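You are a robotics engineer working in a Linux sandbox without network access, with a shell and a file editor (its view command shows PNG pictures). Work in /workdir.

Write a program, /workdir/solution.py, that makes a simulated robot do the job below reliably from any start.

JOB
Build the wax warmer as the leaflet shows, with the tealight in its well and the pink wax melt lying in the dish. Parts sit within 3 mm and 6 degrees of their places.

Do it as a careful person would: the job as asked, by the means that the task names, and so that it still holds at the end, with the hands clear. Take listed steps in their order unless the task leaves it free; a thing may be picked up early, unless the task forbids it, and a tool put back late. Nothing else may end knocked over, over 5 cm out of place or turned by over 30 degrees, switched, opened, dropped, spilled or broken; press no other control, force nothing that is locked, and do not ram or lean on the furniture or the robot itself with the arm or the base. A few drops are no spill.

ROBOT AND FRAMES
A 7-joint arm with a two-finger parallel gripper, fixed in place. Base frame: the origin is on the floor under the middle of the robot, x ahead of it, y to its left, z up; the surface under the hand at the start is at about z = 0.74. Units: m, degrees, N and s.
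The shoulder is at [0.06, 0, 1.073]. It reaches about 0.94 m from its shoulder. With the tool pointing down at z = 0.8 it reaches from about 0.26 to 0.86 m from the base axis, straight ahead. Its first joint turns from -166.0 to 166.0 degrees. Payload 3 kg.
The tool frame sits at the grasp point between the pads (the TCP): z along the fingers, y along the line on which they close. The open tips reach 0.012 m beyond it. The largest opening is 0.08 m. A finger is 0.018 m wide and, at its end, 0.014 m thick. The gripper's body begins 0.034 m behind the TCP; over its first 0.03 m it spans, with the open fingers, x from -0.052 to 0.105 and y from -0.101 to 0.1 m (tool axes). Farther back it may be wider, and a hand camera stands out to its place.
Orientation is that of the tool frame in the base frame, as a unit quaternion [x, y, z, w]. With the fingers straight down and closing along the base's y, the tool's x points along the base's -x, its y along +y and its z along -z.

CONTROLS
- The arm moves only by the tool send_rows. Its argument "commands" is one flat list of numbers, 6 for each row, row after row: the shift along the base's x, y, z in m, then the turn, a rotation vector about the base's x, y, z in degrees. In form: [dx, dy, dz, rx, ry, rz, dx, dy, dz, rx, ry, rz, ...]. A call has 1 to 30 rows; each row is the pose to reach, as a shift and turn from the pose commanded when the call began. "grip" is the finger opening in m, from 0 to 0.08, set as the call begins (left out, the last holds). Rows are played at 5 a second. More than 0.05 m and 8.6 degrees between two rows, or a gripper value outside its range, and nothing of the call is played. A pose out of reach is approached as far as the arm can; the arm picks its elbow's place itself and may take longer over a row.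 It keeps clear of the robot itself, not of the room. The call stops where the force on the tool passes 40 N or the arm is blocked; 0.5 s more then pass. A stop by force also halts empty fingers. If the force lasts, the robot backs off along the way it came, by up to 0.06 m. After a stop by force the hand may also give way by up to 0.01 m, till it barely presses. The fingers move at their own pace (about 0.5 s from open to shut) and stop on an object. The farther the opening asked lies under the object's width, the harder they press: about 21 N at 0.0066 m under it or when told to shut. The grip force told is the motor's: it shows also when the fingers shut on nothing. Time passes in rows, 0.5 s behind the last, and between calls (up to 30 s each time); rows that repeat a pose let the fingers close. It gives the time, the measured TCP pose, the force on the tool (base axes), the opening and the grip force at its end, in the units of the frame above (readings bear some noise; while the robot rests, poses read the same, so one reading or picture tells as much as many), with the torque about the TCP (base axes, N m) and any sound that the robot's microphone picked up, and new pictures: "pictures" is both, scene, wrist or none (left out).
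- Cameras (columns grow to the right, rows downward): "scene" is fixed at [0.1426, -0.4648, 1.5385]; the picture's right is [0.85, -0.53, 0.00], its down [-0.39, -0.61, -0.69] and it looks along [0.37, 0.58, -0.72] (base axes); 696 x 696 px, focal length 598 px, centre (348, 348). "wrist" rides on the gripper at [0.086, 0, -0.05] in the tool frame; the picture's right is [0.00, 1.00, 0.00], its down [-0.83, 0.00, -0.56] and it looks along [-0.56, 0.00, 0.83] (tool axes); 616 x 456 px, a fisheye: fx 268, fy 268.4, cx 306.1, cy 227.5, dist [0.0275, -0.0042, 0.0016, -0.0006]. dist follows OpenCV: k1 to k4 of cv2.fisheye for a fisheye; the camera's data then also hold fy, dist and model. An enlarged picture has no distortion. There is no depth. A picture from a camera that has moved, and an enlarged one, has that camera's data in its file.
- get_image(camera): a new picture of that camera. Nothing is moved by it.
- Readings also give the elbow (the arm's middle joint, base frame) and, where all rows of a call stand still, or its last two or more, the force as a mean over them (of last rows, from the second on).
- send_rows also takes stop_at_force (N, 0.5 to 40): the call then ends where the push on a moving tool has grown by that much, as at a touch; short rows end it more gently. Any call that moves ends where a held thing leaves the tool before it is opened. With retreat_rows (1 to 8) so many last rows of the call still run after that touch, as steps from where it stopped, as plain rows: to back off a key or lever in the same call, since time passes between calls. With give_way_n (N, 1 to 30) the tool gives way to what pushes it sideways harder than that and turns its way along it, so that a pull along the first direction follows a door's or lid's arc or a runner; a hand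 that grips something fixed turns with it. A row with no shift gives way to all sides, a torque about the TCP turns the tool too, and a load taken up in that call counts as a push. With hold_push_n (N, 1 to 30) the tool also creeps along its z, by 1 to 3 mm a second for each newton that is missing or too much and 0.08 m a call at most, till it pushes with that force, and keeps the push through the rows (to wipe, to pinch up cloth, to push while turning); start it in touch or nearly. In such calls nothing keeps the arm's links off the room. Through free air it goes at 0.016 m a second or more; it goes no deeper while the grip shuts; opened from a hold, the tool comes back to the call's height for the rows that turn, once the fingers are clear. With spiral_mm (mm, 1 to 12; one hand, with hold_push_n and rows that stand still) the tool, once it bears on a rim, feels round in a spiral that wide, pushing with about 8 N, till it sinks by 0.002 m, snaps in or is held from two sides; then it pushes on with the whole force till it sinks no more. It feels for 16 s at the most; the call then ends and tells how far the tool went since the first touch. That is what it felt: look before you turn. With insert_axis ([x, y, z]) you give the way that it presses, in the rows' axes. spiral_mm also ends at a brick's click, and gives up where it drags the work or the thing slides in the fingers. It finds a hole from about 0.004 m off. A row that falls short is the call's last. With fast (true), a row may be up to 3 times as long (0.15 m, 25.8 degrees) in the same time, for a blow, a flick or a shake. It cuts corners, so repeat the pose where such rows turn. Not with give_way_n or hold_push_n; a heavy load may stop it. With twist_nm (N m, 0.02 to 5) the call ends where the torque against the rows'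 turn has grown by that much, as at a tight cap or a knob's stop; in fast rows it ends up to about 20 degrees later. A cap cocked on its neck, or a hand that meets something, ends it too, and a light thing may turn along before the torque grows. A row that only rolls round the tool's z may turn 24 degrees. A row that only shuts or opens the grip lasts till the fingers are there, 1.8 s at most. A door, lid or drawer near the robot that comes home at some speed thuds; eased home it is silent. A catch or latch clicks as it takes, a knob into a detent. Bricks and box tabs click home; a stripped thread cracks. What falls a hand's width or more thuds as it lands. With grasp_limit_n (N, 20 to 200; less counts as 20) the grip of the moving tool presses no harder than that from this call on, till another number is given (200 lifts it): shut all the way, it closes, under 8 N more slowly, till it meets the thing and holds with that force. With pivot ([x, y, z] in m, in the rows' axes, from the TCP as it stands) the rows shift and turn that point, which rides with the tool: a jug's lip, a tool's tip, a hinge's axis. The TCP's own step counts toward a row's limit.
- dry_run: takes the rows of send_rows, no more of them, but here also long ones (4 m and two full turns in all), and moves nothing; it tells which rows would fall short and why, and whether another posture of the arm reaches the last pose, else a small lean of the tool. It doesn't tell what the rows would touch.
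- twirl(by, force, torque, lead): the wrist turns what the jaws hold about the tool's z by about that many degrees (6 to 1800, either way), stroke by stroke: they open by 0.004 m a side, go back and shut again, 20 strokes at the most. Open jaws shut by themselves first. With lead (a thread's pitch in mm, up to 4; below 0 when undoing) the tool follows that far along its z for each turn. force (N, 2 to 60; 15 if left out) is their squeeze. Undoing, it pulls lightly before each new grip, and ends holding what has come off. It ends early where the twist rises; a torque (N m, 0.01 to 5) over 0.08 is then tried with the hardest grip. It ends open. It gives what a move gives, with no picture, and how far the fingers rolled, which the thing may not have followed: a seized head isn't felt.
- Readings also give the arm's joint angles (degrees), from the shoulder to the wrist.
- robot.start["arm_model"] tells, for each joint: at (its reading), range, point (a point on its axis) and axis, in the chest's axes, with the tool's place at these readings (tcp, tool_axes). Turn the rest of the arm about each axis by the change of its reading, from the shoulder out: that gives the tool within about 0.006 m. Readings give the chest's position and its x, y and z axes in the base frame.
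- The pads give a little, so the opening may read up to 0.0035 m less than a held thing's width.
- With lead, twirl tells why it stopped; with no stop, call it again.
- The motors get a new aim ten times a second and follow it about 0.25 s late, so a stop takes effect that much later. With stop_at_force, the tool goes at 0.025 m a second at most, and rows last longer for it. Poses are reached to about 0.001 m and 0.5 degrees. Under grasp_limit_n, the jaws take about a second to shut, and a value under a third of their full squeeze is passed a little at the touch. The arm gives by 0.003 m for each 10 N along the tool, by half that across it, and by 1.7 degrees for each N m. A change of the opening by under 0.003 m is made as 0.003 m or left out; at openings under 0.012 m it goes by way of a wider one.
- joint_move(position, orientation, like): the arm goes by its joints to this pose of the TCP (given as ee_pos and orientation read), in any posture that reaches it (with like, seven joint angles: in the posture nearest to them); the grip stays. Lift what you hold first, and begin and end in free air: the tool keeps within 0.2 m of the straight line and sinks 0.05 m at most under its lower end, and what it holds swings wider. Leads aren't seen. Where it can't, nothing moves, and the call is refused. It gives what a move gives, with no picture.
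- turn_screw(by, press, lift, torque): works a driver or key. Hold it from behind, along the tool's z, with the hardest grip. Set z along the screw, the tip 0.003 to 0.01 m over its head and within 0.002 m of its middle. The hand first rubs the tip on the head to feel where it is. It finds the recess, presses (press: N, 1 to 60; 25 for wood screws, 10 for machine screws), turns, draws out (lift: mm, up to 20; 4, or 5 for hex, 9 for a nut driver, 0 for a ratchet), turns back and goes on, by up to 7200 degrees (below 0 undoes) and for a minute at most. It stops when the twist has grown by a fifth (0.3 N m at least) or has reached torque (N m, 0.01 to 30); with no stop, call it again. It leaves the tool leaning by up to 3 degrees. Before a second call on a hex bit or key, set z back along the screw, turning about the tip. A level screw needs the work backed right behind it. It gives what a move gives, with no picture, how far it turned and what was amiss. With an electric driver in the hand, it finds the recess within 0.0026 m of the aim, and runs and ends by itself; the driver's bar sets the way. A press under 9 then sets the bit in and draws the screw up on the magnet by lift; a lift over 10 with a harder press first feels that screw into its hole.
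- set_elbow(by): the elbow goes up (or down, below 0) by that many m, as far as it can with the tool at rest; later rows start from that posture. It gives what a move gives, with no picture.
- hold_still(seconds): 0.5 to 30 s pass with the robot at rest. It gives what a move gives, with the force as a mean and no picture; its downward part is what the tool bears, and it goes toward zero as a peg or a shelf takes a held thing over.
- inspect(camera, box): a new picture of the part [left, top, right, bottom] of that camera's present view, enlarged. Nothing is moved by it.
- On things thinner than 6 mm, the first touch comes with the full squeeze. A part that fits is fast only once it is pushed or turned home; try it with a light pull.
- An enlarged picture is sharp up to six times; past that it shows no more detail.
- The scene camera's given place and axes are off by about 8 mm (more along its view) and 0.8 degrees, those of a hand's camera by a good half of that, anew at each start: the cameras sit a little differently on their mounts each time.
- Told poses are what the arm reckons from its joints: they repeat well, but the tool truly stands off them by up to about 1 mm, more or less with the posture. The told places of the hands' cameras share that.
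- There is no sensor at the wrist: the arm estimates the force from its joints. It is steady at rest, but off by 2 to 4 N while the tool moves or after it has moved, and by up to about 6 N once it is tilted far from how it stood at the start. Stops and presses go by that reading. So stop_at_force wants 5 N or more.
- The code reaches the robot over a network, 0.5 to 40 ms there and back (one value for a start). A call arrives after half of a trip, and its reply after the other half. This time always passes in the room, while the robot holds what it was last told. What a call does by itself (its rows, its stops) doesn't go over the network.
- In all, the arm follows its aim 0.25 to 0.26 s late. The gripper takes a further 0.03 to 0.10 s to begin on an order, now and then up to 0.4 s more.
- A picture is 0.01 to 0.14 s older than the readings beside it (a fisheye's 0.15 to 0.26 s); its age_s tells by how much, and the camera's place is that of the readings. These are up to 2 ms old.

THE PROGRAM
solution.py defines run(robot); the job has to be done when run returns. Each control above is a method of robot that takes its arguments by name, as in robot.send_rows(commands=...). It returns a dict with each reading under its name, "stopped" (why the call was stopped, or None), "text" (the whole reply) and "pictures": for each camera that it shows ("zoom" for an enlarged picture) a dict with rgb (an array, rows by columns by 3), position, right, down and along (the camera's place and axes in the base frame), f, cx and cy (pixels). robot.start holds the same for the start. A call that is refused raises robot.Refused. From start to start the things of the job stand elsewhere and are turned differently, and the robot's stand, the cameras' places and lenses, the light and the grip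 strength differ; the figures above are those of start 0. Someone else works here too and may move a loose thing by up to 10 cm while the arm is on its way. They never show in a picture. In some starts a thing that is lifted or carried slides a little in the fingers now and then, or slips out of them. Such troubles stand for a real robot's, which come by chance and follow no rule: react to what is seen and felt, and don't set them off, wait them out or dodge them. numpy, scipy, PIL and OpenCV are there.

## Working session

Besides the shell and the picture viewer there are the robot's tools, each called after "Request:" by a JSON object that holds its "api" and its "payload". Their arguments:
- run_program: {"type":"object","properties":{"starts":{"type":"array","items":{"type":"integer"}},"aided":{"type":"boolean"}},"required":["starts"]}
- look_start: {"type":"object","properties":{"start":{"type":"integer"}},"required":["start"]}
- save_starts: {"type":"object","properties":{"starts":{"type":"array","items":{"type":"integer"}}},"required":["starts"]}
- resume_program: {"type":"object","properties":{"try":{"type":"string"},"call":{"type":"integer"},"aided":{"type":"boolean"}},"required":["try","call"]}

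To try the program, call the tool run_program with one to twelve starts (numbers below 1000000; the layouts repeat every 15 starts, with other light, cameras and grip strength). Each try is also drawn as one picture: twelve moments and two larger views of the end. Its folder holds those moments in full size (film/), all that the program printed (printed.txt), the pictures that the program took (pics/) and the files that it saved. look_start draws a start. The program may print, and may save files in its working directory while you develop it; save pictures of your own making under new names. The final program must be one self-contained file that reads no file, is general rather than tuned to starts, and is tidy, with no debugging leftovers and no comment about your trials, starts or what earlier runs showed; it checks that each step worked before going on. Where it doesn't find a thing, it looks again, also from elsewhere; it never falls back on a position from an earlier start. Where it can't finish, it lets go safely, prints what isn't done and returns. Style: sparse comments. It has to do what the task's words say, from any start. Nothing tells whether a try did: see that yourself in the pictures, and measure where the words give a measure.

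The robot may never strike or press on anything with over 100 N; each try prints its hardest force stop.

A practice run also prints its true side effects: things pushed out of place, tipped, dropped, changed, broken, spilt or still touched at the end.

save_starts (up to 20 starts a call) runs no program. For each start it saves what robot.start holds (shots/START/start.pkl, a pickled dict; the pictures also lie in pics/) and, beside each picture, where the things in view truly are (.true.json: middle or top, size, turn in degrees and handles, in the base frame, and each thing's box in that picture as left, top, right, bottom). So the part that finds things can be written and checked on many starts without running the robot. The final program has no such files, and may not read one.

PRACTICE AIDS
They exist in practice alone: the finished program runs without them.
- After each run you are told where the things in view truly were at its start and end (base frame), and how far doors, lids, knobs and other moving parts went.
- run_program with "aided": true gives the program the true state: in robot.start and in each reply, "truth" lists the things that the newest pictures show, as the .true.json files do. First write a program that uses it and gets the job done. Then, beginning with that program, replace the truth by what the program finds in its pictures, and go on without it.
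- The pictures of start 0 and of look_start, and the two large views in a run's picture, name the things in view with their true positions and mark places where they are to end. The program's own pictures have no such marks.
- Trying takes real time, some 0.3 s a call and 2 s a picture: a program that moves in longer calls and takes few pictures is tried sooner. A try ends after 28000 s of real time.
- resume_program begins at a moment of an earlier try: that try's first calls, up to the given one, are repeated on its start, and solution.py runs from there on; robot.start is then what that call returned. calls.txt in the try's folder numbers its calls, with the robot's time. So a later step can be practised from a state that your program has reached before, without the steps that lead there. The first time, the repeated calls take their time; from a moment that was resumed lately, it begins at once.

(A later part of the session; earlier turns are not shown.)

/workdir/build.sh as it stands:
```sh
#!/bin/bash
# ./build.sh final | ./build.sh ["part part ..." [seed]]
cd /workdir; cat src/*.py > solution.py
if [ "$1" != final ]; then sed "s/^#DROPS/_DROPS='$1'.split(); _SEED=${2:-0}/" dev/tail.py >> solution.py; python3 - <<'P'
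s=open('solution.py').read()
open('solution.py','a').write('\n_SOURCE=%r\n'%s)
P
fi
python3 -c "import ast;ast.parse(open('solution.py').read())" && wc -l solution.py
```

```bash
cd /workdir && cp -r src /tmp/src_048 && cat src/f_job.py
```

```text
ORDER = ['tealight', 'post1', 'post2', 'post3', 'ring', 'dish', 'melt']

# Its edges and their tolerance, the openings to take it and to let it go, the grip force, its widths when held,
# what carries it, and how deep it goes in.
Part = namedtuple('Part', 'edges tolerance opening release squeeze widths support depth')
PARTS = {
    'tealight': Part(tealight_edges, 0.0005, 0.06, 0.048, 20, (0.032, 0.041), 'foot', WELL_DEPTH),
    'post': Part(post_edges, 0.0007, 0.027, 0.027, 40, (0.008, 0.015), 'foot', HOLE_DEPTH),
    'ring': Part(ring_edges, 0.0005, 0.044, 0.038, 40, (0.02, 0.031), 'foot', POST_H - POST_SHOULDER),
    'dish': Part(dish_edges, 0.0005, 0.024, 0.016, 30, (0.002, 0.012), 'ring', DISH_SEAT),
    'melt': Part(melt_edges, 0.0015, 0.056, 0.037, 20, (0.027, 0.037), 'dish', DISH_H - DISH_FLOOR),
}
TIPPED = {
    'tealight': PARTS['tealight']._replace(edges=tipped_edges('tealight', 'shade')),
    'post': PARTS['post']._replace(opening=0.02),
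    'ring': PARTS['ring']._replace(edges=propped_ring_edges, opening=0.054, widths=(0.002, 0.009)),
    'dish': PARTS['dish']._replace(edges=tipped_edges('dish', 'teal edge'), opening=0.08, widths=(0.058, 0.078)),
    'melt': PARTS['melt']._replace(edges=tipped_edges('melt', 'pink edge')),
}

# For a held part: the edges that show, how far a fit may stray, how well it has to match, and the slides, rolls and
# swings that are tried if it does not.
Hold = namedtuple('Hold', 'edges spread needed moves')
SLIDES, ROLLS, SWINGS = np.arange(-0.004, 0.0241, 0.001), np.arange(-24, 25, 4), np.arange(-40, 41, 2)
HOLDS = {
    'tealight': Hold(wax_edges, [0.0005, 0.0003, 0.003, 1, 1, 1], 0.8, [(SLIDES, 0, 0)]),
    'post': Hold(shaft_edges, [0.0005, 0.0003, 0.0001, 1, 2, 1], 0.8,
                 [(SLIDES, 0, 0), (0, 0, SWINGS), (SLIDES, 0, SWINGS)]),
    'ring': Hold(ring_edges, [0.002, 0.001, 0.003, 3, 5, 2], 0.7, [(SLIDES[::2], ROLLS, SWINGS[::2])]),
    'dish': Hold(dish_edges, [0.002, 0.001, 0.003, 3, 5, 2], 0.7, [(SLIDES[::2], ROLLS, SWINGS[::2])]),
    'melt': Hold(melt_edges, [0.0005, 0.0003, 0.003, 1, 1, 1], 0.8, [(SLIDES, 0, 0)]),
}
LEVEL = np.array([0.01, 0.01, 0.0002, 0.1, 0.1, 6.0])
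HOVER = 0.08


def tipped(name, T):
    return name in ('tealight', 'dish', 'melt') and lean_of(T) > 55


def toppled(name, T):
    return kind(name) == 'post' and lean_of(T) > 30


def propped(name, T):
    return name == 'ring' and lean_of(T) > 42


def part_of(name, T):
    return (TIPPED if tipped(name, T) or toppled(name, T) or propped(name, T) else PARTS)[kind(name)]


def settled(name, T):
    """A measured pose, made exact where the part is plainly lying flat."""
    lean = 90 * round(lean_of(T) / 90)
    if abs(lean_of(T) - lean) > (15 if name == 'melt' else 8 if tipped(name, T) else 4):
        return T
    yaw = azimuth(T[:3, 2]) if lean else yaw_of(T)
    T = upright(middle_of(name, T), yaw) @ turn('y', lean) @ shift(z=-half_height(name))
    lowest = bottom_of(name, T)
    for level, within in ((TABLE, 0.004), (TABLE + REST_H, 0.004 * (name == 'ring')), (TABLE + FOOT_H, 0.002)):
        if abs(lowest - level) < within:
            return shift(z=level - lowest) @ T
    return T


class Mover:
    """Takes the hand about among the things."""

    def __init__(self, robot):
        self.arm = Arm(robot)
        self.eyes = Eyes(robot, self.arm)
        self.world = World()

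    def cost(self, tools, opening, touching=(), rise=0.0):
        cost = self.arm.strain(tools) + self.arm.strain(shift(z=rise) @ tools) / 2
        usable = np.isfinite(cost)
        if usable.any():
            room = self.world.room(tools[usable], opening, touching, load=False)
            cost[usable] += np.where(room > 0.001, 5 * (1 - ramp(room, 0.002, 0.03)) ** 2, np.inf)
        return cost

    def travel(self, goal):
        """Goes up, over and down, drawing back towards the robot where the way is tight."""
        arm, start = self.arm, self.arm.aim
        hang = max(self.world.hang(T, arm.opening) for T in (start, goal))
        floor = max(self.world.tallest(start, goal) + 0.02 + hang, min(start[2, 3], goal[2, 3]))
        ends = self.world.room(np.array([at_height(T, max(floor, T[2, 3])) for T in (start, goal)]), arm.opening)
        wanted = min(0.018, ends.min() - 0.002)

        def drawn_back(T, by):
            out = (place_of(T) - arm.shoulder) * [1, 1, 0]
            return pose(-unit(out) * np.clip(norm(out) - 0.34, 0, by)) @ T
        best = -np.inf, None
        for up, first, last in sorted(itertools.product((0, 0.05, 0.12), (0, 0.06, 0.15), (0, 0.06, 0.15)), key=sum):
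            a, b = (at_height(T, max(floor + up, T[2, 3])) for T in (start, goal))
            stops = [start, a, drawn_back(a, first), drawn_back(b, last), b, goal]
            legs = [arm.line(*pair) for pair in zip(stops, stops[1:])]
            path = np.concatenate(legs)
            room = self.world.room(np.concatenate(legs[1:4]), arm.opening).min()
            room -= 0.002 * np.sum(np.isinf(arm.strain(path)))
            best = max(best, (room, path), key=lambda option: option[0])
            if room >= wanted:
                break
        if best[0] < min(wanted, 0.0):
            raise Trouble('there is no clear way')
        if not arm.follow(best[1], 0.15 if self.world.held else 0.22):
            raise Blocked(arm.reading['stopped'])

    def look_at(self, point, distance=0.11, roll=None):
        """Holds the hand over a point, with its last joint near the given angle or near where it is."""
        arm = self.arm
        tilts = np.repeat([0, -12, 12, -25, 25], 24)
        tools = np.concatenate([pose(point) @ spun(np.arange(0, 360, 15)) @ tilted(t) @ shift(z=-distance)
                                for t in tilts[::24]])
        rolls = arm.posture(tools)[3]
        cost = self.cost(tools, arm.opening) + abs(tilts) / 20
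        cost += 8 * self.world.hides(point, place_of(tools @ self.eyes.told_mount))
        cost += abs(rolls - arm.roll) / 90 if roll is None else abs(rolls - roll) / 10
        if np.isinf(cost.min()):
            raise Trouble('there is no place to look from')
        self.travel(tools[cost.argmin()])


class Finder(Mover):
    """Keeps track of where the things are."""

    def __init__(self, robot):
        super().__init__(robot)
        self.done = []
        self.holes = {}
        self.grip, self.unsure = None, False
        scene = View(robot.start['pictures']['scene'])
        self.middle = scene.eye + scene.T[:3, 2] * (TABLE - scene.eye[2]) / scene.T[2, 2]

    def survey(self, radius=0.45):
        """Views of the table from three places and from the fixed camera."""
        world, arm = self.world, self.arm
        scene = self.eyes.scene()
        if world.leaflet is None:
            score, leaflet = find_leaflet(scene)
            world.leaflet = leaflet if score > 0.5 else None
        angles = azimuth(self.middle) + np.array([-28, 0, 28])
        views = []
        for angle in angles if azimuth(place_of(arm.aim)) < angles[1] else angles[::-1]:
            self.travel(upright(heading(angle) * radius + UP * 1.03, angle) @ DOWN)
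            views.append(self.eyes.wide())
        self.eyes.table_colour = views[1].table_colour
        return views + [scene]

    def without_lookalikes(self, view, name):
        world = self.world
        bodies = [] if world.leaflet is None else leaflet_face(world.leaflet)
        if kind(name) == 'post':
            bodies += [body_of(n, T) for n, T in world.poses.items() if kind(n) == 'post' and n != name]
        if name == 'lump':
            bodies += [body_of(n, T) for n, T in world.poses.items() if n != 'tealight']
        if world.held:
            bodies.append(body_of(world.held[0], self.arm.tool @ world.held[1]))
        return view.without(bodies, 0.003 + 0.008 * view.pixel_size(self.middle) / 0.002)

    def sightings(self, views, name):
        """Places where the views show a thing, those that most of them agree on first."""
        z = TABLE + (REST_H if name == 'ring' else 0)
        found = [(score, T, view) for view in views
                 for score, T in search(self.without_lookalikes(view, name), name, self.middle, 0.62, z)
                 if 0.25 < norm(T[:2, 3]) < 1.0]
        places = []
        while found:
            votes = [sum(s for s, other, _ in found if gap(T, other) < 0.04) for _, T, _ in found]
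            agreed = [f for f, vote in zip(found, votes) if vote > max(votes) - 1e-6]
            places.append(min(agreed, key=lambda f: norm(place_of(f[1]) - f[2].eye))[1])
            found = [f for f in found if gap(f[1], places[-1]) > 0.04]
        return places

    def take_stock(self, views, names):
        score, leaflet = max(map(find_leaflet, views[:-1]), key=lambda s: s[0])
        if score > 0.6:
            self.world.leaflet = leaflet
        for name in names:
            for T in self.sightings(views, name)[:1]:
                self.note(name, T)

    def note(self, name, T):
        """Takes down a thing's pose, keeping count of which hole or slot is which."""
        world = self.world
        period = {'holder': 180, 'foot': 120, 'ring': 120}.get(name)
        if period and name in world.poses:
            T = T @ turn('z', period * round(wrap(yaw_of(world.poses[name]) - yaw_of(T)) / period))
        new = name not in world.poses
        if name in self.done and gap(T, world.poses[name]) > 0.005:
            world.put('foot', pose((place_of(T) - place_of(world.poses[name])) * [1, 1, 0]) @ world.poses['foot'])
        world.put(name, T)
        if name == 'holder' and new:
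            for i, slot in enumerate(slot_places()):
                world.attach(f'post{i + 1}', T @ pose(slot), 'holder')

    def note_rest(self, view):
        poses = self.world.poses
        rest = find_rest(view, poses['ring'])
        if rest is not None and ('rest' not in poses or gap(rest, poses['rest']) > 0.008
                                 or abs(wrap(yaw_of(rest) - yaw_of(poses['rest']), 180)) > 8):
            poses['rest'] = rest

    def unblocked(self, view, name):
        """The view without the load and the taller things, which may hide part of this one."""
        world = self.world
        T = world.poses[name]
        hidden = [body_of(n, P) for n, P in world.poses.items()
                  if n != name and top_of(n, P) > middle_of(name, T)[2] + 0.004
                  and not (name == 'foot' and n in self.holes) and not (name == 'melt' and n == 'dish')
                  and not (name == 'tealight' and n == 'foot')]
        if world.held:
            hidden.append(body_of(world.held[0], self.arm.tool @ world.held[1]))
        return view.without(hidden, 0.002)

    def fit(self, name, view, guess, reach=0.005):
        if name == 'foot':
            return Fit(view, lambda eye: foot_edges(eye, not self.done, self.holes.values()), guess, LEVEL, reach)
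        if name == 'holder':
            return Fit(view, holder_edges, guess, LEVEL, reach, tolerance=0.001)
        part, frame = PARTS[kind(name)], pose(middle_of(name, guess))
        if name == 'ring' and not propped(name, guess):
            spread = LEVEL + ([0, 0, 0.001, 0, 0, -5.99] if name in self.done else [0, 0, 0.003, 1, 1, -5.99])
            rough = Fit(view, plain_ring_edges, guess, spread, reach, frame)
            if name in self.done:
                return rough
            turned = find_ring_holes(view, rough.T, np.arange(-60, 60, 1.0))
            return Fit(view, ring_edges, turned, spread + [0, 0, 0, 0, 0, 6], 0.002)
        spread = LEVEL + [0, 0, 0.001 * (name == 'dish'), 0, 0, 0]
        return Fit(view, part_of(name, guess).edges, guess, spread, reach, frame, part.tolerance)

    def measure(self, name):
        """Measures a thing from where the hand is, also if it has been moved; tells whether it was found."""
        last = self.world.poses[name]
        needed = {'holder': 0.82, 'tealight': 0.66, 'melt': 0.7}.get(name, 0.6)

        def close_look(guess):
            view = self.unblocked(self.eyes.close_up(body_of(name, guess), 0.011), name)
            fit = best_fit(lambda T: self.fit(name, view, T), guess)
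            if fit.good(needed):
                self.note(name, fit.T)
                if name == 'ring' and abs(fit.T[2, 3] - TABLE - REST_H) < 0.004:
                    self.note_rest(view)
            return fit.good(needed)
        if close_look(last):
            return True
        if lean_of(last) > 5 or kind(name) == 'post':
            return False
        wide = self.unblocked(self.eyes.wide(), name)
        for _, guess in search(wide, name, place_of(last), 0.14, last[2, 3]):
            if name == 'foot':
                guess = find_foot_holes(wide, guess, bool(self.holes))[1]
            if close_look(self.fit(name, wide, guess, 0.008).T):
                return True
        return False

    def examine(self, name, guess):
        """Looks for a part near the guess, however it lies, then measures it closely; tells whether it was found."""
        views = self.two_views(name, guess, self.eyes.wide)
        if kind(name) == 'post' and self.find_in_socket(name, views):
            return True
        middles = self.meeting_points(views, name, middle_of(name, guess), bottom_of(name, guess))
        guesses = [guess] + (propped_rings(views, place_of(guess)) if name == 'ring' else [])
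        share, T = max([self.best_pose(name, views, guesses)] + [self.best_pose(name, views, [], p) for p in middles],
                       key=lambda found: found[0])
        if share < 0.45:
            return False
        views = self.two_views(name, T, lambda: self.eyes.close_up(body_of(name, T), 0.015))
        share, T = self.best_pose(name, views, [T], middle_of(name, T))
        other = end_for_end(name, T)
        if name == 'tealight' and wick_shows(views, other) > wick_shows(views, T):
            share, T = self.best_pose(name, views, [other])
        elif name == 'melt' and lean_of(T) > 91:
            T = other
        if share < 0.58:
            return False
        self.world.forget(name)
        self.note(name, T)
        return True

    def two_views(self, name, T, look):
        arm, views, roll = self.arm, [], None
        for _ in range(2):
            self.look_at(middle_of(name, T), 0.14, roll)
            views.append(self.without_lookalikes(look(), name))
            roll = arm.roll - 110 * np.sign(arm.roll - np.mean(arm.roll_range))
        return views

    def best_pose(self, name, views, guesses, middle=None):
        """The pose that suits the views best, from these guesses and from all ways to lie about a middle."""
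        def fit(T, reach):
            part = part_of(name, T)
            model = plain_ring_edges if part is PARTS['ring'] else part.edges
            return joint_fit(views, model, T, half_height(name), part.tolerance, reach)
        fits = [fit(T, reach) for T in guesses for reach in (0.002, 0.008)]
        if middle is not None:
            rough = post_directions(views, middle) if kind(name) == 'post' else ways_to_lie(name, middle)
            fits += [fit(T, 0.008) for T in rough]
        share, T = max(fits, key=lambda found: found[0])
        T = settled(name, T)
        x, y, z = apply(inv(self.world.poses['foot']), middle_of(name, T))
        sunk = bottom_of(name, T) < TABLE - 0.004 or np.hypot(x, y) < FOOT_R - 0.005 and z < FOOT_H - 0.003
        return 0.0 if sunk else share, T

    def meeting_points(self, views, name, centre, height):
        """Where both views show something that may be the part, on the table or up to this height."""
        names = [name] + ['lump'] * (name == 'tealight')
        levels = np.arange(max(height, TABLE), TABLE - 0.02, -0.03)
        seen = [[middle_of(name, T) for z, sought in itertools.product(levels, names)
                 for _, T in search(view, sought, centre, 0.12, z, 0.35 if name == 'ring' else 0.8)] for view in views]
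        points = []
        for p, miss in sorted((crossing(views, pair) for pair in itertools.product(*seen)), key=lambda c: c[1]):
            if miss < 0.012 and -0.015 < p[2] - TABLE < 0.15 and all(norm(p - other) > 0.006 for other in points):
                points.append(p)
        return points[:5]

    def find_in_socket(self, name, views):
        """Whether the views show a post in a slot of the holder or a hole of the foot that was empty."""
        world = self.world
        taken = [place_of(T) for n, T in world.poses.items() if kind(n) == 'post' and n != name]
        sockets = [('foot', p, HOLE_DEPTH) for p in hole_places(FOOT_H - HOLE_DEPTH)]
        sockets += [('holder', p, HOLDER_DEPTH) for p in slot_places() if 'holder' in world.poses]
        for parent, place, depth in sockets:
            T = world.poses[parent] @ pose(place)
            mouth = apply(T, [UP * depth])
            if all(norm(p - place_of(T)) > 0.01 for p in taken) and min(standing_posts(v, mouth) for v in views) > 0.5:
                world.attach(name, T, parent)
                return True
        return False

    def find(self, name):
        """Goes and measures a thing, looking again from elsewhere if need be."""
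        world = self.world
        places = [world.poses[name]] if name in world.poses else []
        for radius in (0.58, 0.4, 0.5, None):
            for T in places:
                if name in ('foot', 'holder') or name in self.done:
                    before = world.poses.get(name, T)
                    self.note(name, at_height(T, before[2, 3]))
                    self.look_at(np.r_[T[:2, 3], top_of(name, before)], 0.13)
                    if self.measure(name):
                        return
                    self.note(name, before)
                elif self.examine(name, T):
                    return
            if radius:
                views = self.survey(radius)
                places = self.sightings(views, name)[:3]
                if name == 'tealight':
                    places += self.sightings(views, 'lump')[:2]
                if kind(name) in PARTS and name not in self.done:
                    places.append(world.fallen(name, place_of(world.poses['foot'])))
        raise Trouble(f'the {kind(name)} was not found')

    def calibrate(self):
        """Measures the foot from all sides, which shows how the hand camera really sits."""
        spread = [0.01, 0.01, 0.005, 0.5, 0.5, 6]
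        for radius in (0.45, 0.53, 0.38):
            views, fits = self.survey(radius), []
            self.take_stock(views, ['foot', 'holder'])
            if 'foot' not in self.world.poses:
                continue
            for roll in (70, -10, -90, -170):
                self.look_at(place_of(self.world.poses['foot']) + UP * FOOT_H, 0.11, roll)
                wide = self.unblocked(self.eyes.wide(), 'foot')
                last = fits[-1].T if fits else self.world.poses['foot']
                places = [last] + [T for _, T in search(wide, 'foot', place_of(last), 0.14, last[2, 3])]
                fit = max((Fit(wide, foot_edges, find_foot_holes(wide, T)[1], spread, 0.006) for T in places),
                          key=lambda f: f.count)
                view = self.unblocked(self.eyes.close_up(body_of('foot', fit.T)), 'foot')
                fit = Fit(view, foot_edges, fit.T, spread)
                if fit.good(0.6, 60):
                    fits = [f for f in fits if gap(f.T, fit.T) < 0.02] + [fit]
                    self.note('foot', upright(np.r_[fit.T[:2, 3], TABLE], yaw_of(fit.T)))
            if len(fits) >= 3:
                far = [Fit(view, foot_edges, fits[-1].T, spread, 0.008) for view in views[:-1]]
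                foot, slack = self.eyes.calibrate([f for f in far if f.good(0.6, 60)] + fits)
                self.note('foot', foot)
                if slack < 0.002:
                    for view in views[:-1]:
                        self.eyes.correct(view)
                    return views
        raise Trouble('the foot could not be measured')

    def measure_load(self):
        """Measures how the load lies in the fingers; it may have slid down or swung about the pads."""
        name, view, tool = self.world.held[0], self.eyes.wide(), self.arm.tool
        hold, frame, known = HOLDS[kind(name)], pad_frame(tool), tool @ self.grip

        def fit(T):
            return Fit(view, hold.edges, T, hold.spread, 0.003, frame, PARTS[kind(name)].tolerance)
        best = fit(known)
        for move in hold.moves if best.evenness < hold.needed else []:
            other = max(map(fit, scan(view, hold.edges, known, frame, move)), key=lambda f: f.evenness)
            if other.evenness > best.evenness + 0.1 and other.good(0.6):
                best = other
        if not best.good(0.5):
            return False
        if gap(best.T, known) > 0.0025 or turn_size(best.T, known) > 4:
            self.grip, self.unsure = inv(tool) @ best.T, kind(name) == 'post'
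        self.world.held = name, inv(tool) @ best.T if name in ('ring', 'dish') else self.grip
        return True

    def note_touch(self, height):
        """Corrects the held post's pose: its end touches at this height, on the line along which it was seen."""
        name, grip = self.world.held
        tool, eye = self.arm.tool, place_of(self.eyes.camera)
        T = tool @ grip
        end = eye + (place_of(T) - eye) * (height - eye[2]) / (T[2, 3] - eye[2])
        pinched = apply(T, UP * apply(inv(T), place_of(pad_frame(tool)))[2])
        self.grip, self.unsure = inv(tool) @ pose(end) @ pointing(unit(pinched - end)), False
        self.world.held = name, self.grip

    def measure_post_end(self, seat):
        """Looks closely at the end of the held post and the hole below it, and corrects both."""
        world, tool = self.world, self.arm.tool
        name, grip = world.held
        T, hole = tool @ grip, seat @ shift(z=HOLE_DEPTH)
        view = self.eyes.close_up(np.vstack([apply(P, circle(POST_R, 0)) for P in (T, hole, T @ shift(z=0.02))]))
        end = Fit(view, shaft_edges, T, [0.0003, 0.0003, 1e-6, 1, 3, 0.01], 0.003, pad_frame(tool), 0.0003)
        mouth = Fit(view.without([body_of(name, end.T)], 0.0005), lambda eye: [rim(HOLE_R, 0, 'dim', 96)], hole,
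                    [0.001, 0.001, 1e-6, 0.01, 0.01, 0.01], 0.002, tolerance=0.0003)
        if end.good(0.8):
            world.held = name, inv(tool) @ end.T
        if mouth.good(0.8, 40):
            world.put('foot', pose(place_of(mouth.T) - place_of(hole)) @ world.poses['foot'])
```

```bash
cd /workdir && ./build.sh final && awk 'length>120' solution.py | head; cp solution.py /tmp/final_049.py; grep -nE "open\(|pickle|truth|print\(|_TRACE|import " solution.py | grep -v "arm.open\|def open"; grep -n "#" solution.py; python3 -m pyflakes solution.py 2>&1 | head
```

```text
2212 solution.py
2:import copy
3:import itertools
4:from collections import namedtuple
5:from contextlib import suppress
7:import cv2
8:import numpy as np
9:from numpy.linalg import inv, norm
10:from scipy.optimize import least_squares, minimize
11:from scipy.spatial.transform import Rotation
2211:        print(f'Stopped: {trouble}. Not set in: {", ".join(builder.to_do)}.')
13:# Lengths are in m, angles in degrees. A part's frame sits in the middle of its underside, z up.
28:# Outer shapes as (radius, height) pairs.
302:# An edge is (points, tangents, outward directions, map): the map is high on the inner side.
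622:# Score, height of the plane above the part's underside, least score.
1000:            # Takes up, bit by bit, a lasting offset between the pose asked and the pose reached.
1247:# Its edges and their tolerance, the openings to take it and to let it go, the grip force, its widths when held,
1248:# what carries it, and how deep it goes in.
1265:# For a held part: the edges that show, how far a fit may stray, how well it has to match, and the slides, rolls and
1266:# swings that are tried if it does not.
1776:            # A post that cannot be stood up yet is laid so that the next grip can do it.
python3.13: No module named pyflakes
```

Request:
{"api": "run_program", "payload": {"starts": [120,121,122,123,124,125,126,127,128,129,130,131]}}

```text
start 120: the program ran to its end; ended at 274 s after 207 calls; force stops 0; side effects: none; picture: runs/049_start120/film.png
truly, at the start (base frame, m): warmer foot middle [0.61, 0.127, 0.751], turned -4.0 degrees; brass post middle [0.613, 0.353, 0.788], turned -92.0 degrees; brass post middle [0.611, 0.308, 0.788], turned -92.0 degrees; brass post middle [0.61, 0.263, 0.788], turned -92.0 degrees; tealight middle [0.399, 0.253, 0.748], turned -8.0 degrees; dish ring middle [0.54, -0.022, 0.755], turned -88.0 degrees; wax dish middle [0.624, -0.265, 0.755], turned -76.0 degrees; wax melt middle [0.711, 0.237, 0.748], turned -39.0 degrees; ring rest middle [0.54, -0.022, 0.746], turned -108.0 degrees
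truly, at the end (base frame, m): warmer foot middle [0.61, 0.127, 0.751], turned -4.0 degrees; brass post middle [0.569, 0.107, 0.789], turned -112.0 degrees; brass post middle [0.614, 0.173, 0.789], turned -52.0 degrees; tealight middle [0.61, 0.128, 0.764], turned -38.0 degrees; dish ring middle [0.611, 0.127, 0.827], turned -125.0 degrees; wax dish middle [0.612, 0.126, 0.836], turned -36.0 degrees; wax melt middle [0.612, 0.126, 0.841], turned -38.0 degrees; ring rest middle [0.535, -0.021, 0.746], turned -110.0 degrees; post holder middle [0.611, 0.308, 0.751], turned -92.0 degrees; leaflet middle [0.867, 0.078, 0.873], turned -93.0 degrees

start 121: the program ran to its end; ended at 264 s after 195 calls; force stops 0; side effects: none; picture: runs/049_start121/film.png
truly, at the start (base frame, m): warmer foot middle [0.499, 0.612, 0.751], turned -40.0 degrees; brass post middle [0.31, 0.554, 0.788], turned -24.0 degrees; brass post middle [0.351, 0.536, 0.788], turned -24.0 degrees; brass post middle [0.392, 0.517, 0.788], turned -24.0 degrees; tealight middle [0.281, 0.698, 0.748], turned 176.0 degrees; dish ring middle [0.644, 0.466, 0.755], turned 2.0 degrees; wax dish middle [0.766, 0.358, 0.755], turned 133.0 degrees; wax melt middle [0.256, 0.808, 0.748], turned 23.0 degrees; ring rest middle [0.644, 0.466, 0.746], turned -18.0 degrees
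truly, at the end (base frame, m): warmer foot middle [0.499, 0.612, 0.751], turned -40.0 degrees; brass post middle [0.515, 0.569, 0.789], turned 26.0 degrees; brass post middle [0.454, 0.62, 0.789], turned 6.0 degrees; tealight middle [0.499, 0.612, 0.764], turned 166.0 degrees; dish ring middle [0.499, 0.611, 0.827], turned 80.0 degrees; wax dish middle [0.499, 0.611, 0.835], turned 162.0 degrees; wax melt middle [0.499, 0.612, 0.841], turned 4.0 degrees; post holder middle [0.351, 0.536, 0.751], turned -24.0 degrees; ring rest middle [0.644, 0.466, 0.746], turned -18.0 degrees; leaflet middle [0.779, 0.734, 0.873], turned -43.0 degrees

start 122: the program ran to its end; ended at 264 s after 201 calls; force stops 0; side effects: none; picture: runs/049_start122/film.png
truly, at the start (base frame, m): warmer foot middle [0.319, 0.53, 0.751], turned -140.0 degrees; brass post middle [0.271, 0.796, 0.788], turned -50.0 degrees; brass post middle [0.3, 0.761, 0.788], turned -50.0 degrees; brass post middle [0.329, 0.727, 0.788], turned -50.0 degrees; tealight middle [0.184, 0.727, 0.748], turned 137.0 degrees; dish ring middle [0.5, 0.429, 0.755], turned -24.0 degrees; wax dish middle [0.625, 0.302, 0.755], turned -50.0 degrees; wax melt middle [0.382, 0.662, 0.748], turned -135.0 degrees
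truly, at the end (base frame, m): warmer foot middle [0.319, 0.53, 0.751], turned -140.0 degrees; brass post middle [0.274, 0.522, 0.789], turned -99.0 degrees; brass post middle [0.349, 0.494, 0.789], turned -40.0 degrees; brass post middle [0.335, 0.573, 0.789], turned -70.0 degrees; tealight middle [0.318, 0.529, 0.764], turned 137.0 degrees; dish ring middle [0.319, 0.529, 0.827], turned -20.0 degrees; wax dish middle [0.319, 0.529, 0.835], turned -10.0 degrees; wax melt middle [0.319, 0.53, 0.841], turned -176.0 degrees; ring rest middle [0.5, 0.429, 0.746], turned -44.0 degrees; post holder middle [0.3, 0.761, 0.751], turned -51.0 degrees; leaflet middle [0.604, 0.793, 0.873], turned -43.0 degrees

start 123: the program ran to its end; ended at 256 s after 195 calls; force stops 0; side effects: none; picture: runs/049_start123/film.png
truly, at the start (base frame, m): warmer foot middle [0.566, 0.191, 0.751], turned 132.0 degrees; brass post middle [0.527, 0.426, 0.788], turned -123.0 degrees; brass post middle [0.503, 0.389, 0.788], turned -123.0 degrees; brass post middle [0.478, 0.351, 0.788], turned -123.0 degrees; tealight middle [0.681, 0.488, 0.748], turned -67.0 degrees; dish ring middle [0.609, -0.002, 0.755], turned -74.0 degrees; wax dish middle [0.58, -0.191, 0.755], turned 6.0 degrees; wax melt middle [0.651, 0.32, 0.748], turned 22.0 degrees; ring rest middle [0.609, -0.002, 0.746], turned -94.0 degrees
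truly, at the end (base frame, m): warmer foot middle [0.566, 0.191, 0.751], turned 132.0 degrees; brass post middle [0.532, 0.16, 0.789], turned -133.0 degrees; brass post middle [0.556, 0.236, 0.789], turned -143.0 degrees; tealight middle [0.566, 0.19, 0.764], turned -27.0 degrees; dish ring middle [0.566, 0.19, 0.827], turned -108.0 degrees; wax dish middle [0.565, 0.19, 0.835], turned 45.0 degrees; wax melt middle [0.566, 0.19, 0.841], turned 22.0 degrees; ring rest middle [0.604, 0.0, 0.746], turned -96.0 degrees; post holder middle [0.503, 0.389, 0.751], turned -123.0 degrees; leaflet middle [0.891, 0.164, 0.873], turned -90.0 degrees

start 124: the program ran to its end; ended at 266 s after 202 calls; force stops 0; side effects: none; picture: runs/049_start124/film.png
truly, at the start (base frame, m): warmer foot middle [0.558, 0.088, 0.751], turned -4.0 degrees; brass post middle [0.685, 0.293, 0.788], turned -81.0 degrees; brass post middle [0.692, 0.248, 0.788], turned -81.0 degrees; brass post middle [0.699, 0.204, 0.788], turned -81.0 degrees; tealight middle [0.699, 0.014, 0.748], turned 11.0 degrees; dish ring middle [0.52, -0.07, 0.755], turned -74.0 degrees; wax dish middle [0.609, -0.322, 0.755], turned 98.0 degrees; wax melt middle [0.511, 0.232, 0.748], turned -165.0 degrees; ring rest middle [0.52, -0.07, 0.746], turned -94.0 degrees
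truly, at the end (base frame, m): warmer foot middle [0.558, 0.088, 0.751], turned -4.0 degrees; brass post middle [0.516, 0.068, 0.789], turned -91.0 degrees; brass post middle [0.561, 0.134, 0.789], turned -50.0 degrees; tealight middle [0.557, 0.088, 0.764], turned 21.0 degrees; dish ring middle [0.558, 0.088, 0.827], turned -124.0 degrees; wax dish middle [0.557, 0.089, 0.836], turned 148.0 degrees; wax melt middle [0.557, 0.089, 0.841], turned -115.0 degrees; ring rest middle [0.514, -0.069, 0.746], turned -94.0 degrees; post holder middle [0.692, 0.248, 0.751], turned -81.0 degrees; leaflet middle [0.897, 0.02, 0.873], turned -93.0 degrees

start 125: the program ran to its end; ended at 260 s after 196 calls; force stops 0; side effects: none; picture: runs/049_start125/film.png
truly, at the start (base frame, m): warmer foot middle [0.388, 0.668, 0.751], turned -151.0 degrees; brass post middle [0.168, 0.755, 0.788], turned -30.0 degrees; brass post middle [0.207, 0.732, 0.788], turned -30.0 degrees; brass post middle [0.245, 0.709, 0.788], turned -30.0 degrees; tealight middle [0.327, 0.822, 0.748], turned -170.0 degrees; dish ring middle [0.453, 0.476, 0.755], turned -3.0 degrees; wax dish middle [0.564, 0.293, 0.755], turned -102.0 degrees; wax melt middle [0.27, 0.549, 0.748], turned -54.0 degrees; ring rest middle [0.453, 0.476, 0.746], turned -23.0 degrees; post holder middle [0.207, 0.732, 0.751], turned -30.0 degrees
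truly, at the end (base frame, m): warmer foot middle [0.388, 0.668, 0.751], turned -151.0 degrees; brass post middle [0.411, 0.628, 0.789], turned 9.0 degrees; brass post middle [0.342, 0.669, 0.789], turned -70.0 degrees; brass post middle [0.412, 0.708, 0.789], turned -71.0 degrees; tealight middle [0.389, 0.668, 0.764], turned 100.0 degrees; dish ring middle [0.388, 0.668, 0.827], turned 89.0 degrees; wax dish middle [0.388, 0.667, 0.835], turned -52.0 degrees; wax melt middle [0.388, 0.667, 0.841], turned -54.0 degrees; post holder middle [0.207, 0.732, 0.751], turned -30.0 degrees; ring rest middle [0.451, 0.473, 0.746], turned -23.0 degrees; leaflet middle [0.522, 0.906, 0.873], turned -56.0 degrees

start 126: the program ran to its end; ended at 276 s after 205 calls; force stops 0; side effects: none; picture: runs/049_start126/film.png
truly, at the start (base frame, m): warmer foot middle [0.625, 0.193, 0.751], turned 163.0 degrees; brass post middle [0.676, 0.411, 0.788], turned -124.0 degrees; brass post middle [0.651, 0.373, 0.788], turned -124.0 degrees; brass post middle [0.626, 0.336, 0.788], turned -124.0 degrees; tealight middle [0.75, 0.323, 0.748], turned 99.0 degrees; dish ring middle [0.536, -0.002, 0.755], turned -66.0 degrees; wax dish middle [0.823, -0.182, 0.755], turned 26.0 degrees; wax melt middle [0.428, 0.32, 0.748], turned -114.0 degrees; post holder middle [0.651, 0.373, 0.751], turned -124.0 degrees; ring rest middle [0.536, -0.002, 0.746], turned -86.0 degrees
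truly, at the end (base frame, m): warmer foot middle [0.625, 0.193, 0.751], turned 163.0 degrees; brass post middle [0.612, 0.149, 0.789], turned -74.0 degrees; brass post middle [0.594, 0.226, 0.789], turned -124.0 degrees; tealight middle [0.625, 0.192, 0.764], turned 99.0 degrees; dish ring middle [0.625, 0.193, 0.827], turned 43.0 degrees; wax dish middle [0.624, 0.193, 0.835], turned 45.0 degrees; wax melt middle [0.624, 0.193, 0.841], turned -134.0 degrees; post holder middle [0.651, 0.373, 0.751], turned -124.0 degrees; ring rest middle [0.529, -0.004, 0.746], turned -83.0 degrees; leaflet middle [0.919, 0.248, 0.873], turned -95.0 degrees

start 127: the program ran to its end; ended at 260 s after 202 calls; force stops 0; side effects: none; picture: runs/049_start127/film.png
truly, at the start (base frame, m): warmer foot middle [0.576, -0.024, 0.751], turned 78.0 degrees; brass post middle [0.635, 0.256, 0.788], turned -113.0 degrees; brass post middle [0.618, 0.215, 0.788], turned -113.0 degrees; brass post middle [0.6, 0.173, 0.788], turned -113.0 degrees; tealight middle [0.494, 0.122, 0.748], turned 150.0 degrees; dish ring middle [0.63, -0.237, 0.755], turned -63.0 degrees; wax dish middle [0.645, -0.461, 0.755], turned -57.0 degrees; wax melt middle [0.699, -0.001, 0.748], turned 44.0 degrees; post holder middle [0.618, 0.215, 0.751], turned -113.0 degrees; ring rest middle [0.63, -0.237, 0.746], turned -83.0 degrees
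truly, at the end (base frame, m): warmer foot middle [0.576, -0.024, 0.751], turned 78.0 degrees; brass post middle [0.531, -0.015, 0.789], turned -152.0 degrees; brass post middle [0.606, 0.01, 0.789], turned -133.0 degrees; tealight middle [0.576, -0.024, 0.764], turned 129.0 degrees; dish ring middle [0.576, -0.025, 0.827], turned -42.0 degrees; wax dish middle [0.575, -0.024, 0.836], turned -38.0 degrees; wax melt middle [0.576, -0.024, 0.841], turned 74.0 degrees; ring rest middle [0.63, -0.237, 0.746], turned -83.0 degrees; post holder middle [0.618, 0.215, 0.751], turned -113.0 degrees; leaflet middle [0.911, -0.098, 0.873], turned -98.0 degrees

start 128: the program ran to its end; ended at 291 s after 216 calls; force stops 0; side effects: none; picture: runs/049_start128/film.png
truly, at the start (base frame, m): warmer foot middle [0.48, 0.004, 0.751], turned 44.0 degrees; brass post middle [0.634, 0.159, 0.788], turned -64.0 degrees; brass post middle [0.653, 0.118, 0.788], turned -64.0 degrees; brass post middle [0.673, 0.078, 0.788], turned -64.0 degrees; tealight middle [0.715, -0.026, 0.748], turned -81.0 degrees; dish ring middle [0.611, -0.209, 0.755], turned -97.0 degrees; wax dish middle [0.535, -0.347, 0.755], turned 122.0 degrees; wax melt middle [0.639, 0.253, 0.748], turned 75.0 degrees; ring rest middle [0.611, -0.209, 0.746], turned -117.0 degrees; post holder middle [0.653, 0.118, 0.751], turned -64.0 degrees
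truly, at the end (base frame, m): warmer foot middle [0.48, 0.004, 0.751], turned 44.0 degrees; brass post middle [0.448, 0.037, 0.789], turned -104.0 degrees; brass post middle [0.467, -0.04, 0.789], turned -45.0 degrees; brass post middle [0.525, 0.015, 0.789], turned -44.0 degrees; tealight middle [0.48, 0.004, 0.764], turned -82.0 degrees; dish ring middle [0.48, 0.004, 0.827], turned -76.0 degrees; wax dish middle [0.479, 0.004, 0.835], turned 145.0 degrees; wax melt middle [0.48, 0.004, 0.841], turned 30.0 degrees; post holder middle [0.653, 0.118, 0.751], turned -64.0 degrees; ring rest middle [0.607, -0.206, 0.746], turned -119.0 degrees

start 129: the program ran to its end; ended at 263 s after 195 calls; force stops 0; side effects: none; picture: runs/049_start129/film.png
truly, at the start (base frame, m): warmer foot middle [0.399, 0.541, 0.751], turned -136.0 degrees; brass post middle [0.285, 0.747, 0.788], turned -30.0 degrees; brass post middle [0.324, 0.724, 0.788], turned -30.0 degrees; brass post middle [0.363, 0.701, 0.788], turned -30.0 degrees; tealight middle [0.268, 0.572, 0.748], turned -37.0 degrees; dish ring middle [0.535, 0.42, 0.755], turned 4.0 degrees; wax dish middle [0.69, 0.328, 0.755], turned -98.0 degrees; wax melt middle [0.453, 0.737, 0.748], turned 11.0 degrees
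truly, at the end (base frame, m): warmer foot middle [0.399, 0.541, 0.751], turned -136.0 degrees; brass post middle [0.354, 0.53, 0.789], turned -71.0 degrees; brass post middle [0.431, 0.508, 0.789], turned -70.0 degrees; tealight middle [0.399, 0.541, 0.764], turned -7.0 degrees; dish ring middle [0.399, 0.54, 0.827], turned 104.0 degrees; wax dish middle [0.398, 0.54, 0.835], turned -68.0 degrees; wax melt middle [0.398, 0.539, 0.841], turned 31.0 degrees; ring rest middle [0.535, 0.419, 0.746], turned -16.0 degrees; post holder middle [0.324, 0.724, 0.751], turned -30.0 degrees; leaflet middle [0.588, 0.815, 0.873], turned -42.0 degrees

start 130: the program ran to its end; ended at 270 s after 201 calls; force stops 0; side effects: none; picture: runs/049_start130/film.png
truly, at the start (base frame, m): warmer foot middle [0.391, 0.4, 0.751], turned 38.0 degrees; brass post middle [0.351, 0.671, 0.788], turned -46.0 degrees; brass post middle [0.382, 0.639, 0.788], turned -46.0 degrees; brass post middle [0.413, 0.606, 0.788], turned -46.0 degrees; tealight middle [0.42, 0.752, 0.748], turned 104.0 degrees; dish ring middle [0.551, 0.306, 0.755], turned -28.0 degrees; wax dish middle [0.692, 0.21, 0.755], turned -153.0 degrees; wax melt middle [0.489, 0.461, 0.748], turned 66.0 degrees; post holder middle [0.382, 0.639, 0.751], turned -46.0 degrees; ring rest middle [0.551, 0.306, 0.746], turned -48.0 degrees
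truly, at the end (base frame, m): warmer foot middle [0.391, 0.4, 0.751], turned 38.0 degrees; brass post middle [0.373, 0.358, 0.789], turned -56.0 degrees; brass post middle [0.436, 0.406, 0.789], turned -76.0 degrees; tealight middle [0.39, 0.4, 0.764], turned -46.0 degrees; dish ring middle [0.391, 0.4, 0.827], turned 38.0 degrees; wax dish middle [0.391, 0.4, 0.835], turned -134.0 degrees; wax melt middle [0.391, 0.399, 0.841], turned -44.0 degrees; ring rest middle [0.551, 0.306, 0.746], turned -48.0 degrees; post holder middle [0.382, 0.639, 0.751], turned -46.0 degrees; leaflet middle [0.692, 0.636, 0.873], turned -24.0 degrees

start 131: the program ran to its end; ended at 284 s after 205 calls; force stops 0; side effects: none; picture: runs/049_start131/film.png
truly, at the start (base frame, m): warmer foot middle [0.469, 0.46, 0.751], turned -60.0 degrees; brass post middle [0.467, 0.631, 0.788], turned -44.0 degrees; brass post middle [0.5, 0.6, 0.788], turned -44.0 degrees; brass post middle [0.532, 0.569, 0.788], turned -44.0 degrees; tealight middle [0.412, 0.786, 0.748], turned -116.0 degrees; dish ring middle [0.62, 0.36, 0.755], turned -42.0 degrees; wax dish middle [0.605, 0.142, 0.755], turned 140.0 degrees; wax melt middle [0.296, 0.423, 0.748], turned -3.0 degrees; ring rest middle [0.62, 0.36, 0.746], turned -62.0 degrees
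truly, at the end (base frame, m): warmer foot middle [0.469, 0.46, 0.751], turned -61.0 degrees; brass post middle [0.468, 0.414, 0.789], turned -3.0 degrees; brass post middle [0.429, 0.483, 0.789], turned -94.0 degrees; brass post middle [0.509, 0.482, 0.789], turned -4.0 degrees; tealight middle [0.469, 0.46, 0.764], turned -15.0 degrees; dish ring middle [0.469, 0.46, 0.827], turned -61.0 degrees; wax dish middle [0.468, 0.461, 0.835], turned 179.0 degrees; wax melt middle [0.468, 0.46, 0.841], turned -14.0 degrees; post holder middle [0.5, 0.6, 0.751], turned -44.0 degrees; ring rest middle [0.62, 0.36, 0.746], turned -63.0 degrees; leaflet middle [0.709, 0.654, 0.873], turned -32.0 degrees
```

```bash
cd /workdir && ls runs/049_start120 runs/049_start120/film; for r in runs/049_*; do echo "$r printed: $(wc -c < $r/printed.txt) | $(grep -ciE 'left the tool|thud|blocked' $r/calls.txt)"; done; head -30 runs/049_start128/calls.txt | cut -c1-200
```

```text
runs/049_start120:
calls.txt
film
film.png
pics
printed.txt
solution.py

runs/049_start120/film:
00_0s.png
01_14s.png
02_39s.png
03_57s.png
04_76s.png
05_96s.png
06_115s.png
07_141s.png
08_169s.png
09_200s.png
10_237s.png
11_274s.png
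runs/049_start120 printed: 0 | 0
runs/049_start121 printed: 0 | 0
runs/049_start122 printed: 0 | 0
runs/049_start123 printed: 0 | 0
runs/049_start124 printed: 0 | 0
runs/049_start125 printed: 0 | 0
runs/049_start126 printed: 0 | 0
runs/049_start127 printed: 0 | 0
runs/049_start128 printed: 0 | 0
runs/049_start129 printed: 0 | 0
runs/049_start130 printed: 0 | 0
runs/049_start131 printed: 0 | 0
1 0.1 s get_image
2 2.6 s send_rows
3 2.6 s get_image
4 5.0 s send_rows
5 5.0 s get_image
6 7.4 s send_rows
7 7.4 s get_image
8 14.5 s send_rows
9 14.5 s get_image
10 14.8 s inspect
11 18.6 s send_rows
12 18.6 s get_image
13 18.9 s inspect
14 22.3 s send_rows
15 22.3 s get_image
16 22.6 s inspect
17 26.0 s send_rows
18 26.0 s get_image
19 26.3 s inspect
20 33.7 s send_rows
21 37.5 s send_rows
22 40.0 s send_rows
23 40.0 s inspect
24 42.2 s send_rows
25 42.3 s inspect
26 43.4 s send_rows
27 44.8 s send_rows
28 47.1 s send_rows
29 49.2 s send_rows
30 53.1 s send_rows
```

View /workdir/runs/049_start120/film.png

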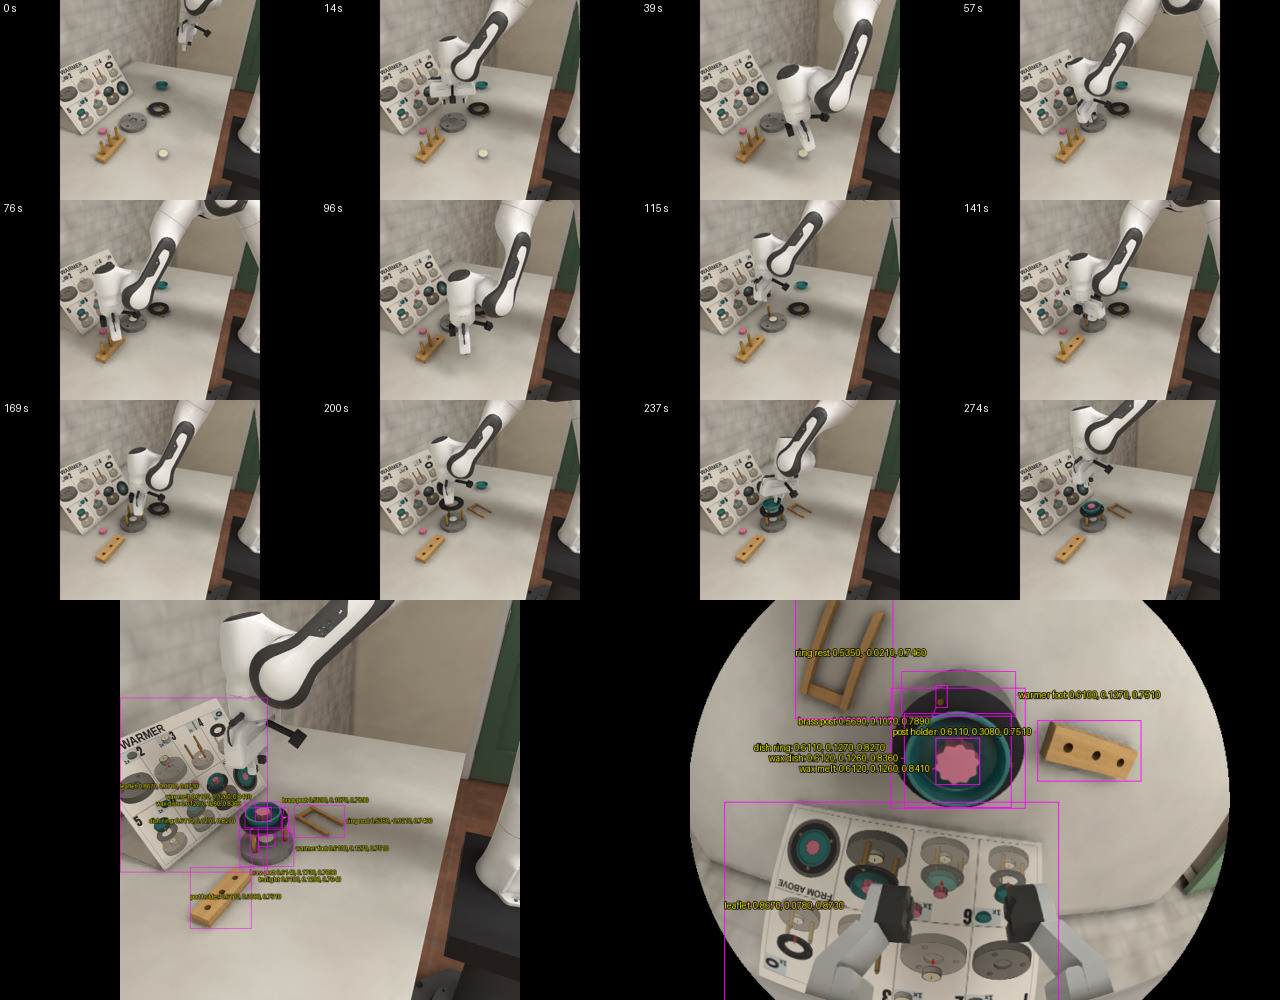

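```bash
cd /workdir && ls runs/049_start128/pics | head -12; for r in runs/049_*; do echo "$r $(ls $r/pics/*.png | wc -l) scene:$(ls $r/pics/*scene.png | wc -l) wrist:$(ls $r/pics/*wrist.png | wc -l)  $(awk '{printf "%s", ($4=="send_rows"?"m":($4=="inspect"?"z":"w"))}' $r/calls.txt)"; done; cat runs/049_start128/pics/$(ls runs/049_start128/pics | grep json | sed -n 20p)
```

```text
000_scene.json
000_scene.png
000_wrist.json
000_wrist.png
001_scene.json
001_scene.png
003_wrist.json
003_wrist.png
005_wrist.json
005_wrist.png
008_wrist.json
008_wrist.png
runs/049_start120 83 scene:2 wrist:38  wmwmwmwmwzmwzmwzmwzmmmzmzmmmmmzwmmmwwmmmmmzzmmzmzmmmmmwwmwmmmmwwmmmwwzmmmmmwzmmzmzmmmmmwwmmmwwzmmmmmwzmmwmwmmmmmzwmmmzwzmmmmmzzmmzmzmwmmmmmzwmmmzwmmmwmmzwmmzwzmzmzmmmmmzwmmmzwmmmmzzmmzmzmmmmmzwmmmzwmmmmzzzzm
runs/049_start121 77 scene:2 wrist:27  wmwmwmwmwzmwzmwzmwzmmmzmzmmmmmzwmmmzwmmmmmzzmmzmzmmmmmwwmmmwwzmmmmmwzmmzmzmmmmmzwmmmzwzmmmmmzzmmzmzmmmmmzwmmmzwzmmmmmzzmmzmzmwmmmmmzwmmmzwmmmwmmzzmmzmzmmmmmzwmmmzwmmmmzzmmzmzmmmmmzwmmmzwmmmmzzzzm
runs/049_start122 80 scene:2 wrist:30  wmwmwmwmwzmwzmwzmwzmmmzmzmmmmmzwmmmzwmmmmmzzmmzwzmzmzmmmmmwwmmmwwzmmmmmwzmmzmzmmmmmzwmmmzwzmmmmmzzmmwmwmmmmmzwmmmzwzmmmmmzzmmzmmzmwmmmmmzwmmmzwmmmwmmzzmmmzmzmmmmmzwmmmzwmmmmzzmmzmzmmmmmzwmmmzwmmmmzzzzm
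runs/049_start123 77 scene:2 wrist:27  wmwmwmwmwzmwzmwzmwzmmmzmzmmmmmzwmmmzwmmmmmzzmmzmzmmmmmwwmmmwwzmmmmmwzmmzmzmmmmmzwmmmzwzmmmmmzzmmzmzmmmmmzwmmmzwzmmmmmzzmmzmzmwmmmmmzwmmmzwmmmwmmzzmmzmzmmmmmzwmmmzwmmmmzzmmzmzmmmmmzwmmmzwmmmmzzzzm
runs/049_start124 82 scene:2 wrist:30  wmwmwmwmwzmwzmwzmwzmmmzmzmmmmmzwmmmzwmmmmmzzmmzmzmmmmmzwmmmwwzmmmmmzzmmzmzmmmmmzwmmmwwzmmmmmzzmmzmzmmmmmzwmmmzwzmmmmmzzmmzmzmwwmzmwwmmmmmzwmmmzwmmmwmmzzmmzmzmmmmmzwmmmzwmmmmzwzmmzmzmmmmmzwmmmzwmmmmzzzzm
runs/049_start125 78 scene:2 wrist:28  wmwmwmwmwzmwzmwzmwzmmzmzmzmmmmmzwmmmwwmmmmmzzmmzmzmmmmmwwmmmwwzmmmmmwzmmzmzmmmmmzwmmmzwzmmmmmzzmmzmzmmmmmzwmmmzwzmmmmmzzmmzmzmwmmmmmzwmmmzwmmmwmmzzmmzmzmmmmmzwmmmzwmmmmzzmmzmzmmmmmzwmmmzwmmmmzzzzm
runs/049_start126 82 scene:2 wrist:30  wmwmwmwmwzmwzmwzmwzmmmzmzmmmmmzwmmmzwmmmmmzzmwmwmzmzzmmzmzmmmmmwwmmmwwzmmmmmwzmmzmzmmmmmzwmmmzwzmmmmmzzmmzmwmmmmmzwmmmzwzmmmmmzzmmzmmzmwmmmmmzwmmmzwmmmwmmzzmmzmzmmmmmzwmmmzwmmmmzzmmzmzmmmmmzwmmmzwmmmmzzzzm
runs/049_start127 82 scene:2 wrist:33  wmwmwmwmwzmwzmwzmwzmmmzmzwwmzmzmmmmmzwmmmwwmmmmmzzmmzmzmmmmmwwmmmwwzmmmmmwzmmzmzmmmmmzwmmmzwzmmmmmzzmmwmwmmmmmzwmmmzwzmmmmmzzmmzmzmwmmmmmzwmmmzwmmmwmmzzmmzmzmmmmmzwmmmzwmmmmzwzmmzmzmmmmmzwmmmzwmmmmzzzzm
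runs/049_start128 83 scene:2 wrist:29  wmwmwmwmwzmwzmwzmwzmmmzmzmmmmmzwmmmzwmmmmmzzmmzmwmmmmmwwmmmwwzmmmmmzzmmzmzmmmmmzwmmmzwzmmmmmzzmmzmzmmmmmzwmmmzwzmmmmmzzmmzmzmwmmmmmzwmmmzwmmmwmmzzmmmzmzmmmmmmmmwmwmzmzmmzmzmmmmmzwmmmzwmmmmzzmmzmzmmmmmzwmmmzwmmmmzzzzm
runs/049_start129 77 scene:2 wrist:25  wmwmwmwmwzmwzmwzmwzmmmzmzmmmmmzwmmmzwmmmmmzzmmzmzmmmmmzwmmmwwzmmmmmzzmmzmzmmmmmzwmmmzwzmmmmmzzmmzmzmmmmmzwmmmzwzmmmmmzzmmzmzmwmmmmmzwmmmzwmmmwmmzzmmzmzmmmmmzwmmmzwmmmmzzmmzmzmmmmmzwmmmzwmmmmzzzzm
runs/049_start130 81 scene:2 wrist:29  wmwmwmwmwzmwzmwzmwzmmzwzmzmzmmmmmmzwmmmwwmmmmmzzmmzmzmmmmmzwmmmwwzmmmmmzzmmzmzmmmmmzwmmmwwzmmmmmzzmmzmzmmmmmzwmmmzwzmmmmmzzmmzmzmwmmmmmzwmmmzwmmmwmmzzmmzmzmmmmmzwmmmzwmmmmzwzmmmzmzmmmmmzwmmmzwmmmmzzzzm
runs/049_start131 82 scene:2 wrist:30  wmwmwmwmwzmwzmwzmwzmmzmzmmmmmmmzwmmmwwmmmmmzzmwmwmzmzzmmzmwmmmmmwwmmmwwzmmmmmzzmmzmzmmmmmzwmmmzwzmmmmmzzmmzmzmmmmmzwmmmzwzmmmmmzzmmzmzmwmmmmmzwmmmzwmmmwmmzzmmzmzmmmmmzwmmmzwmmmmzzmmzmzmmmmmzwmmmzwmmmmzzzzm
{"position": [0.4038, 0.0096, 0.8558], "right": [0.09, 0.996, -0.0002], "down": [0.9085, -0.082, 0.4095], "along": [0.4079, -0.037, -0.9123], "f": 268.0, "cx": 306.1, "cy": 227.5, "fy": 268.4, "dist": [0.0275, -0.0042, 0.0016, -0.0006], "model": "fisheye", "age_s": 0.176}
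```

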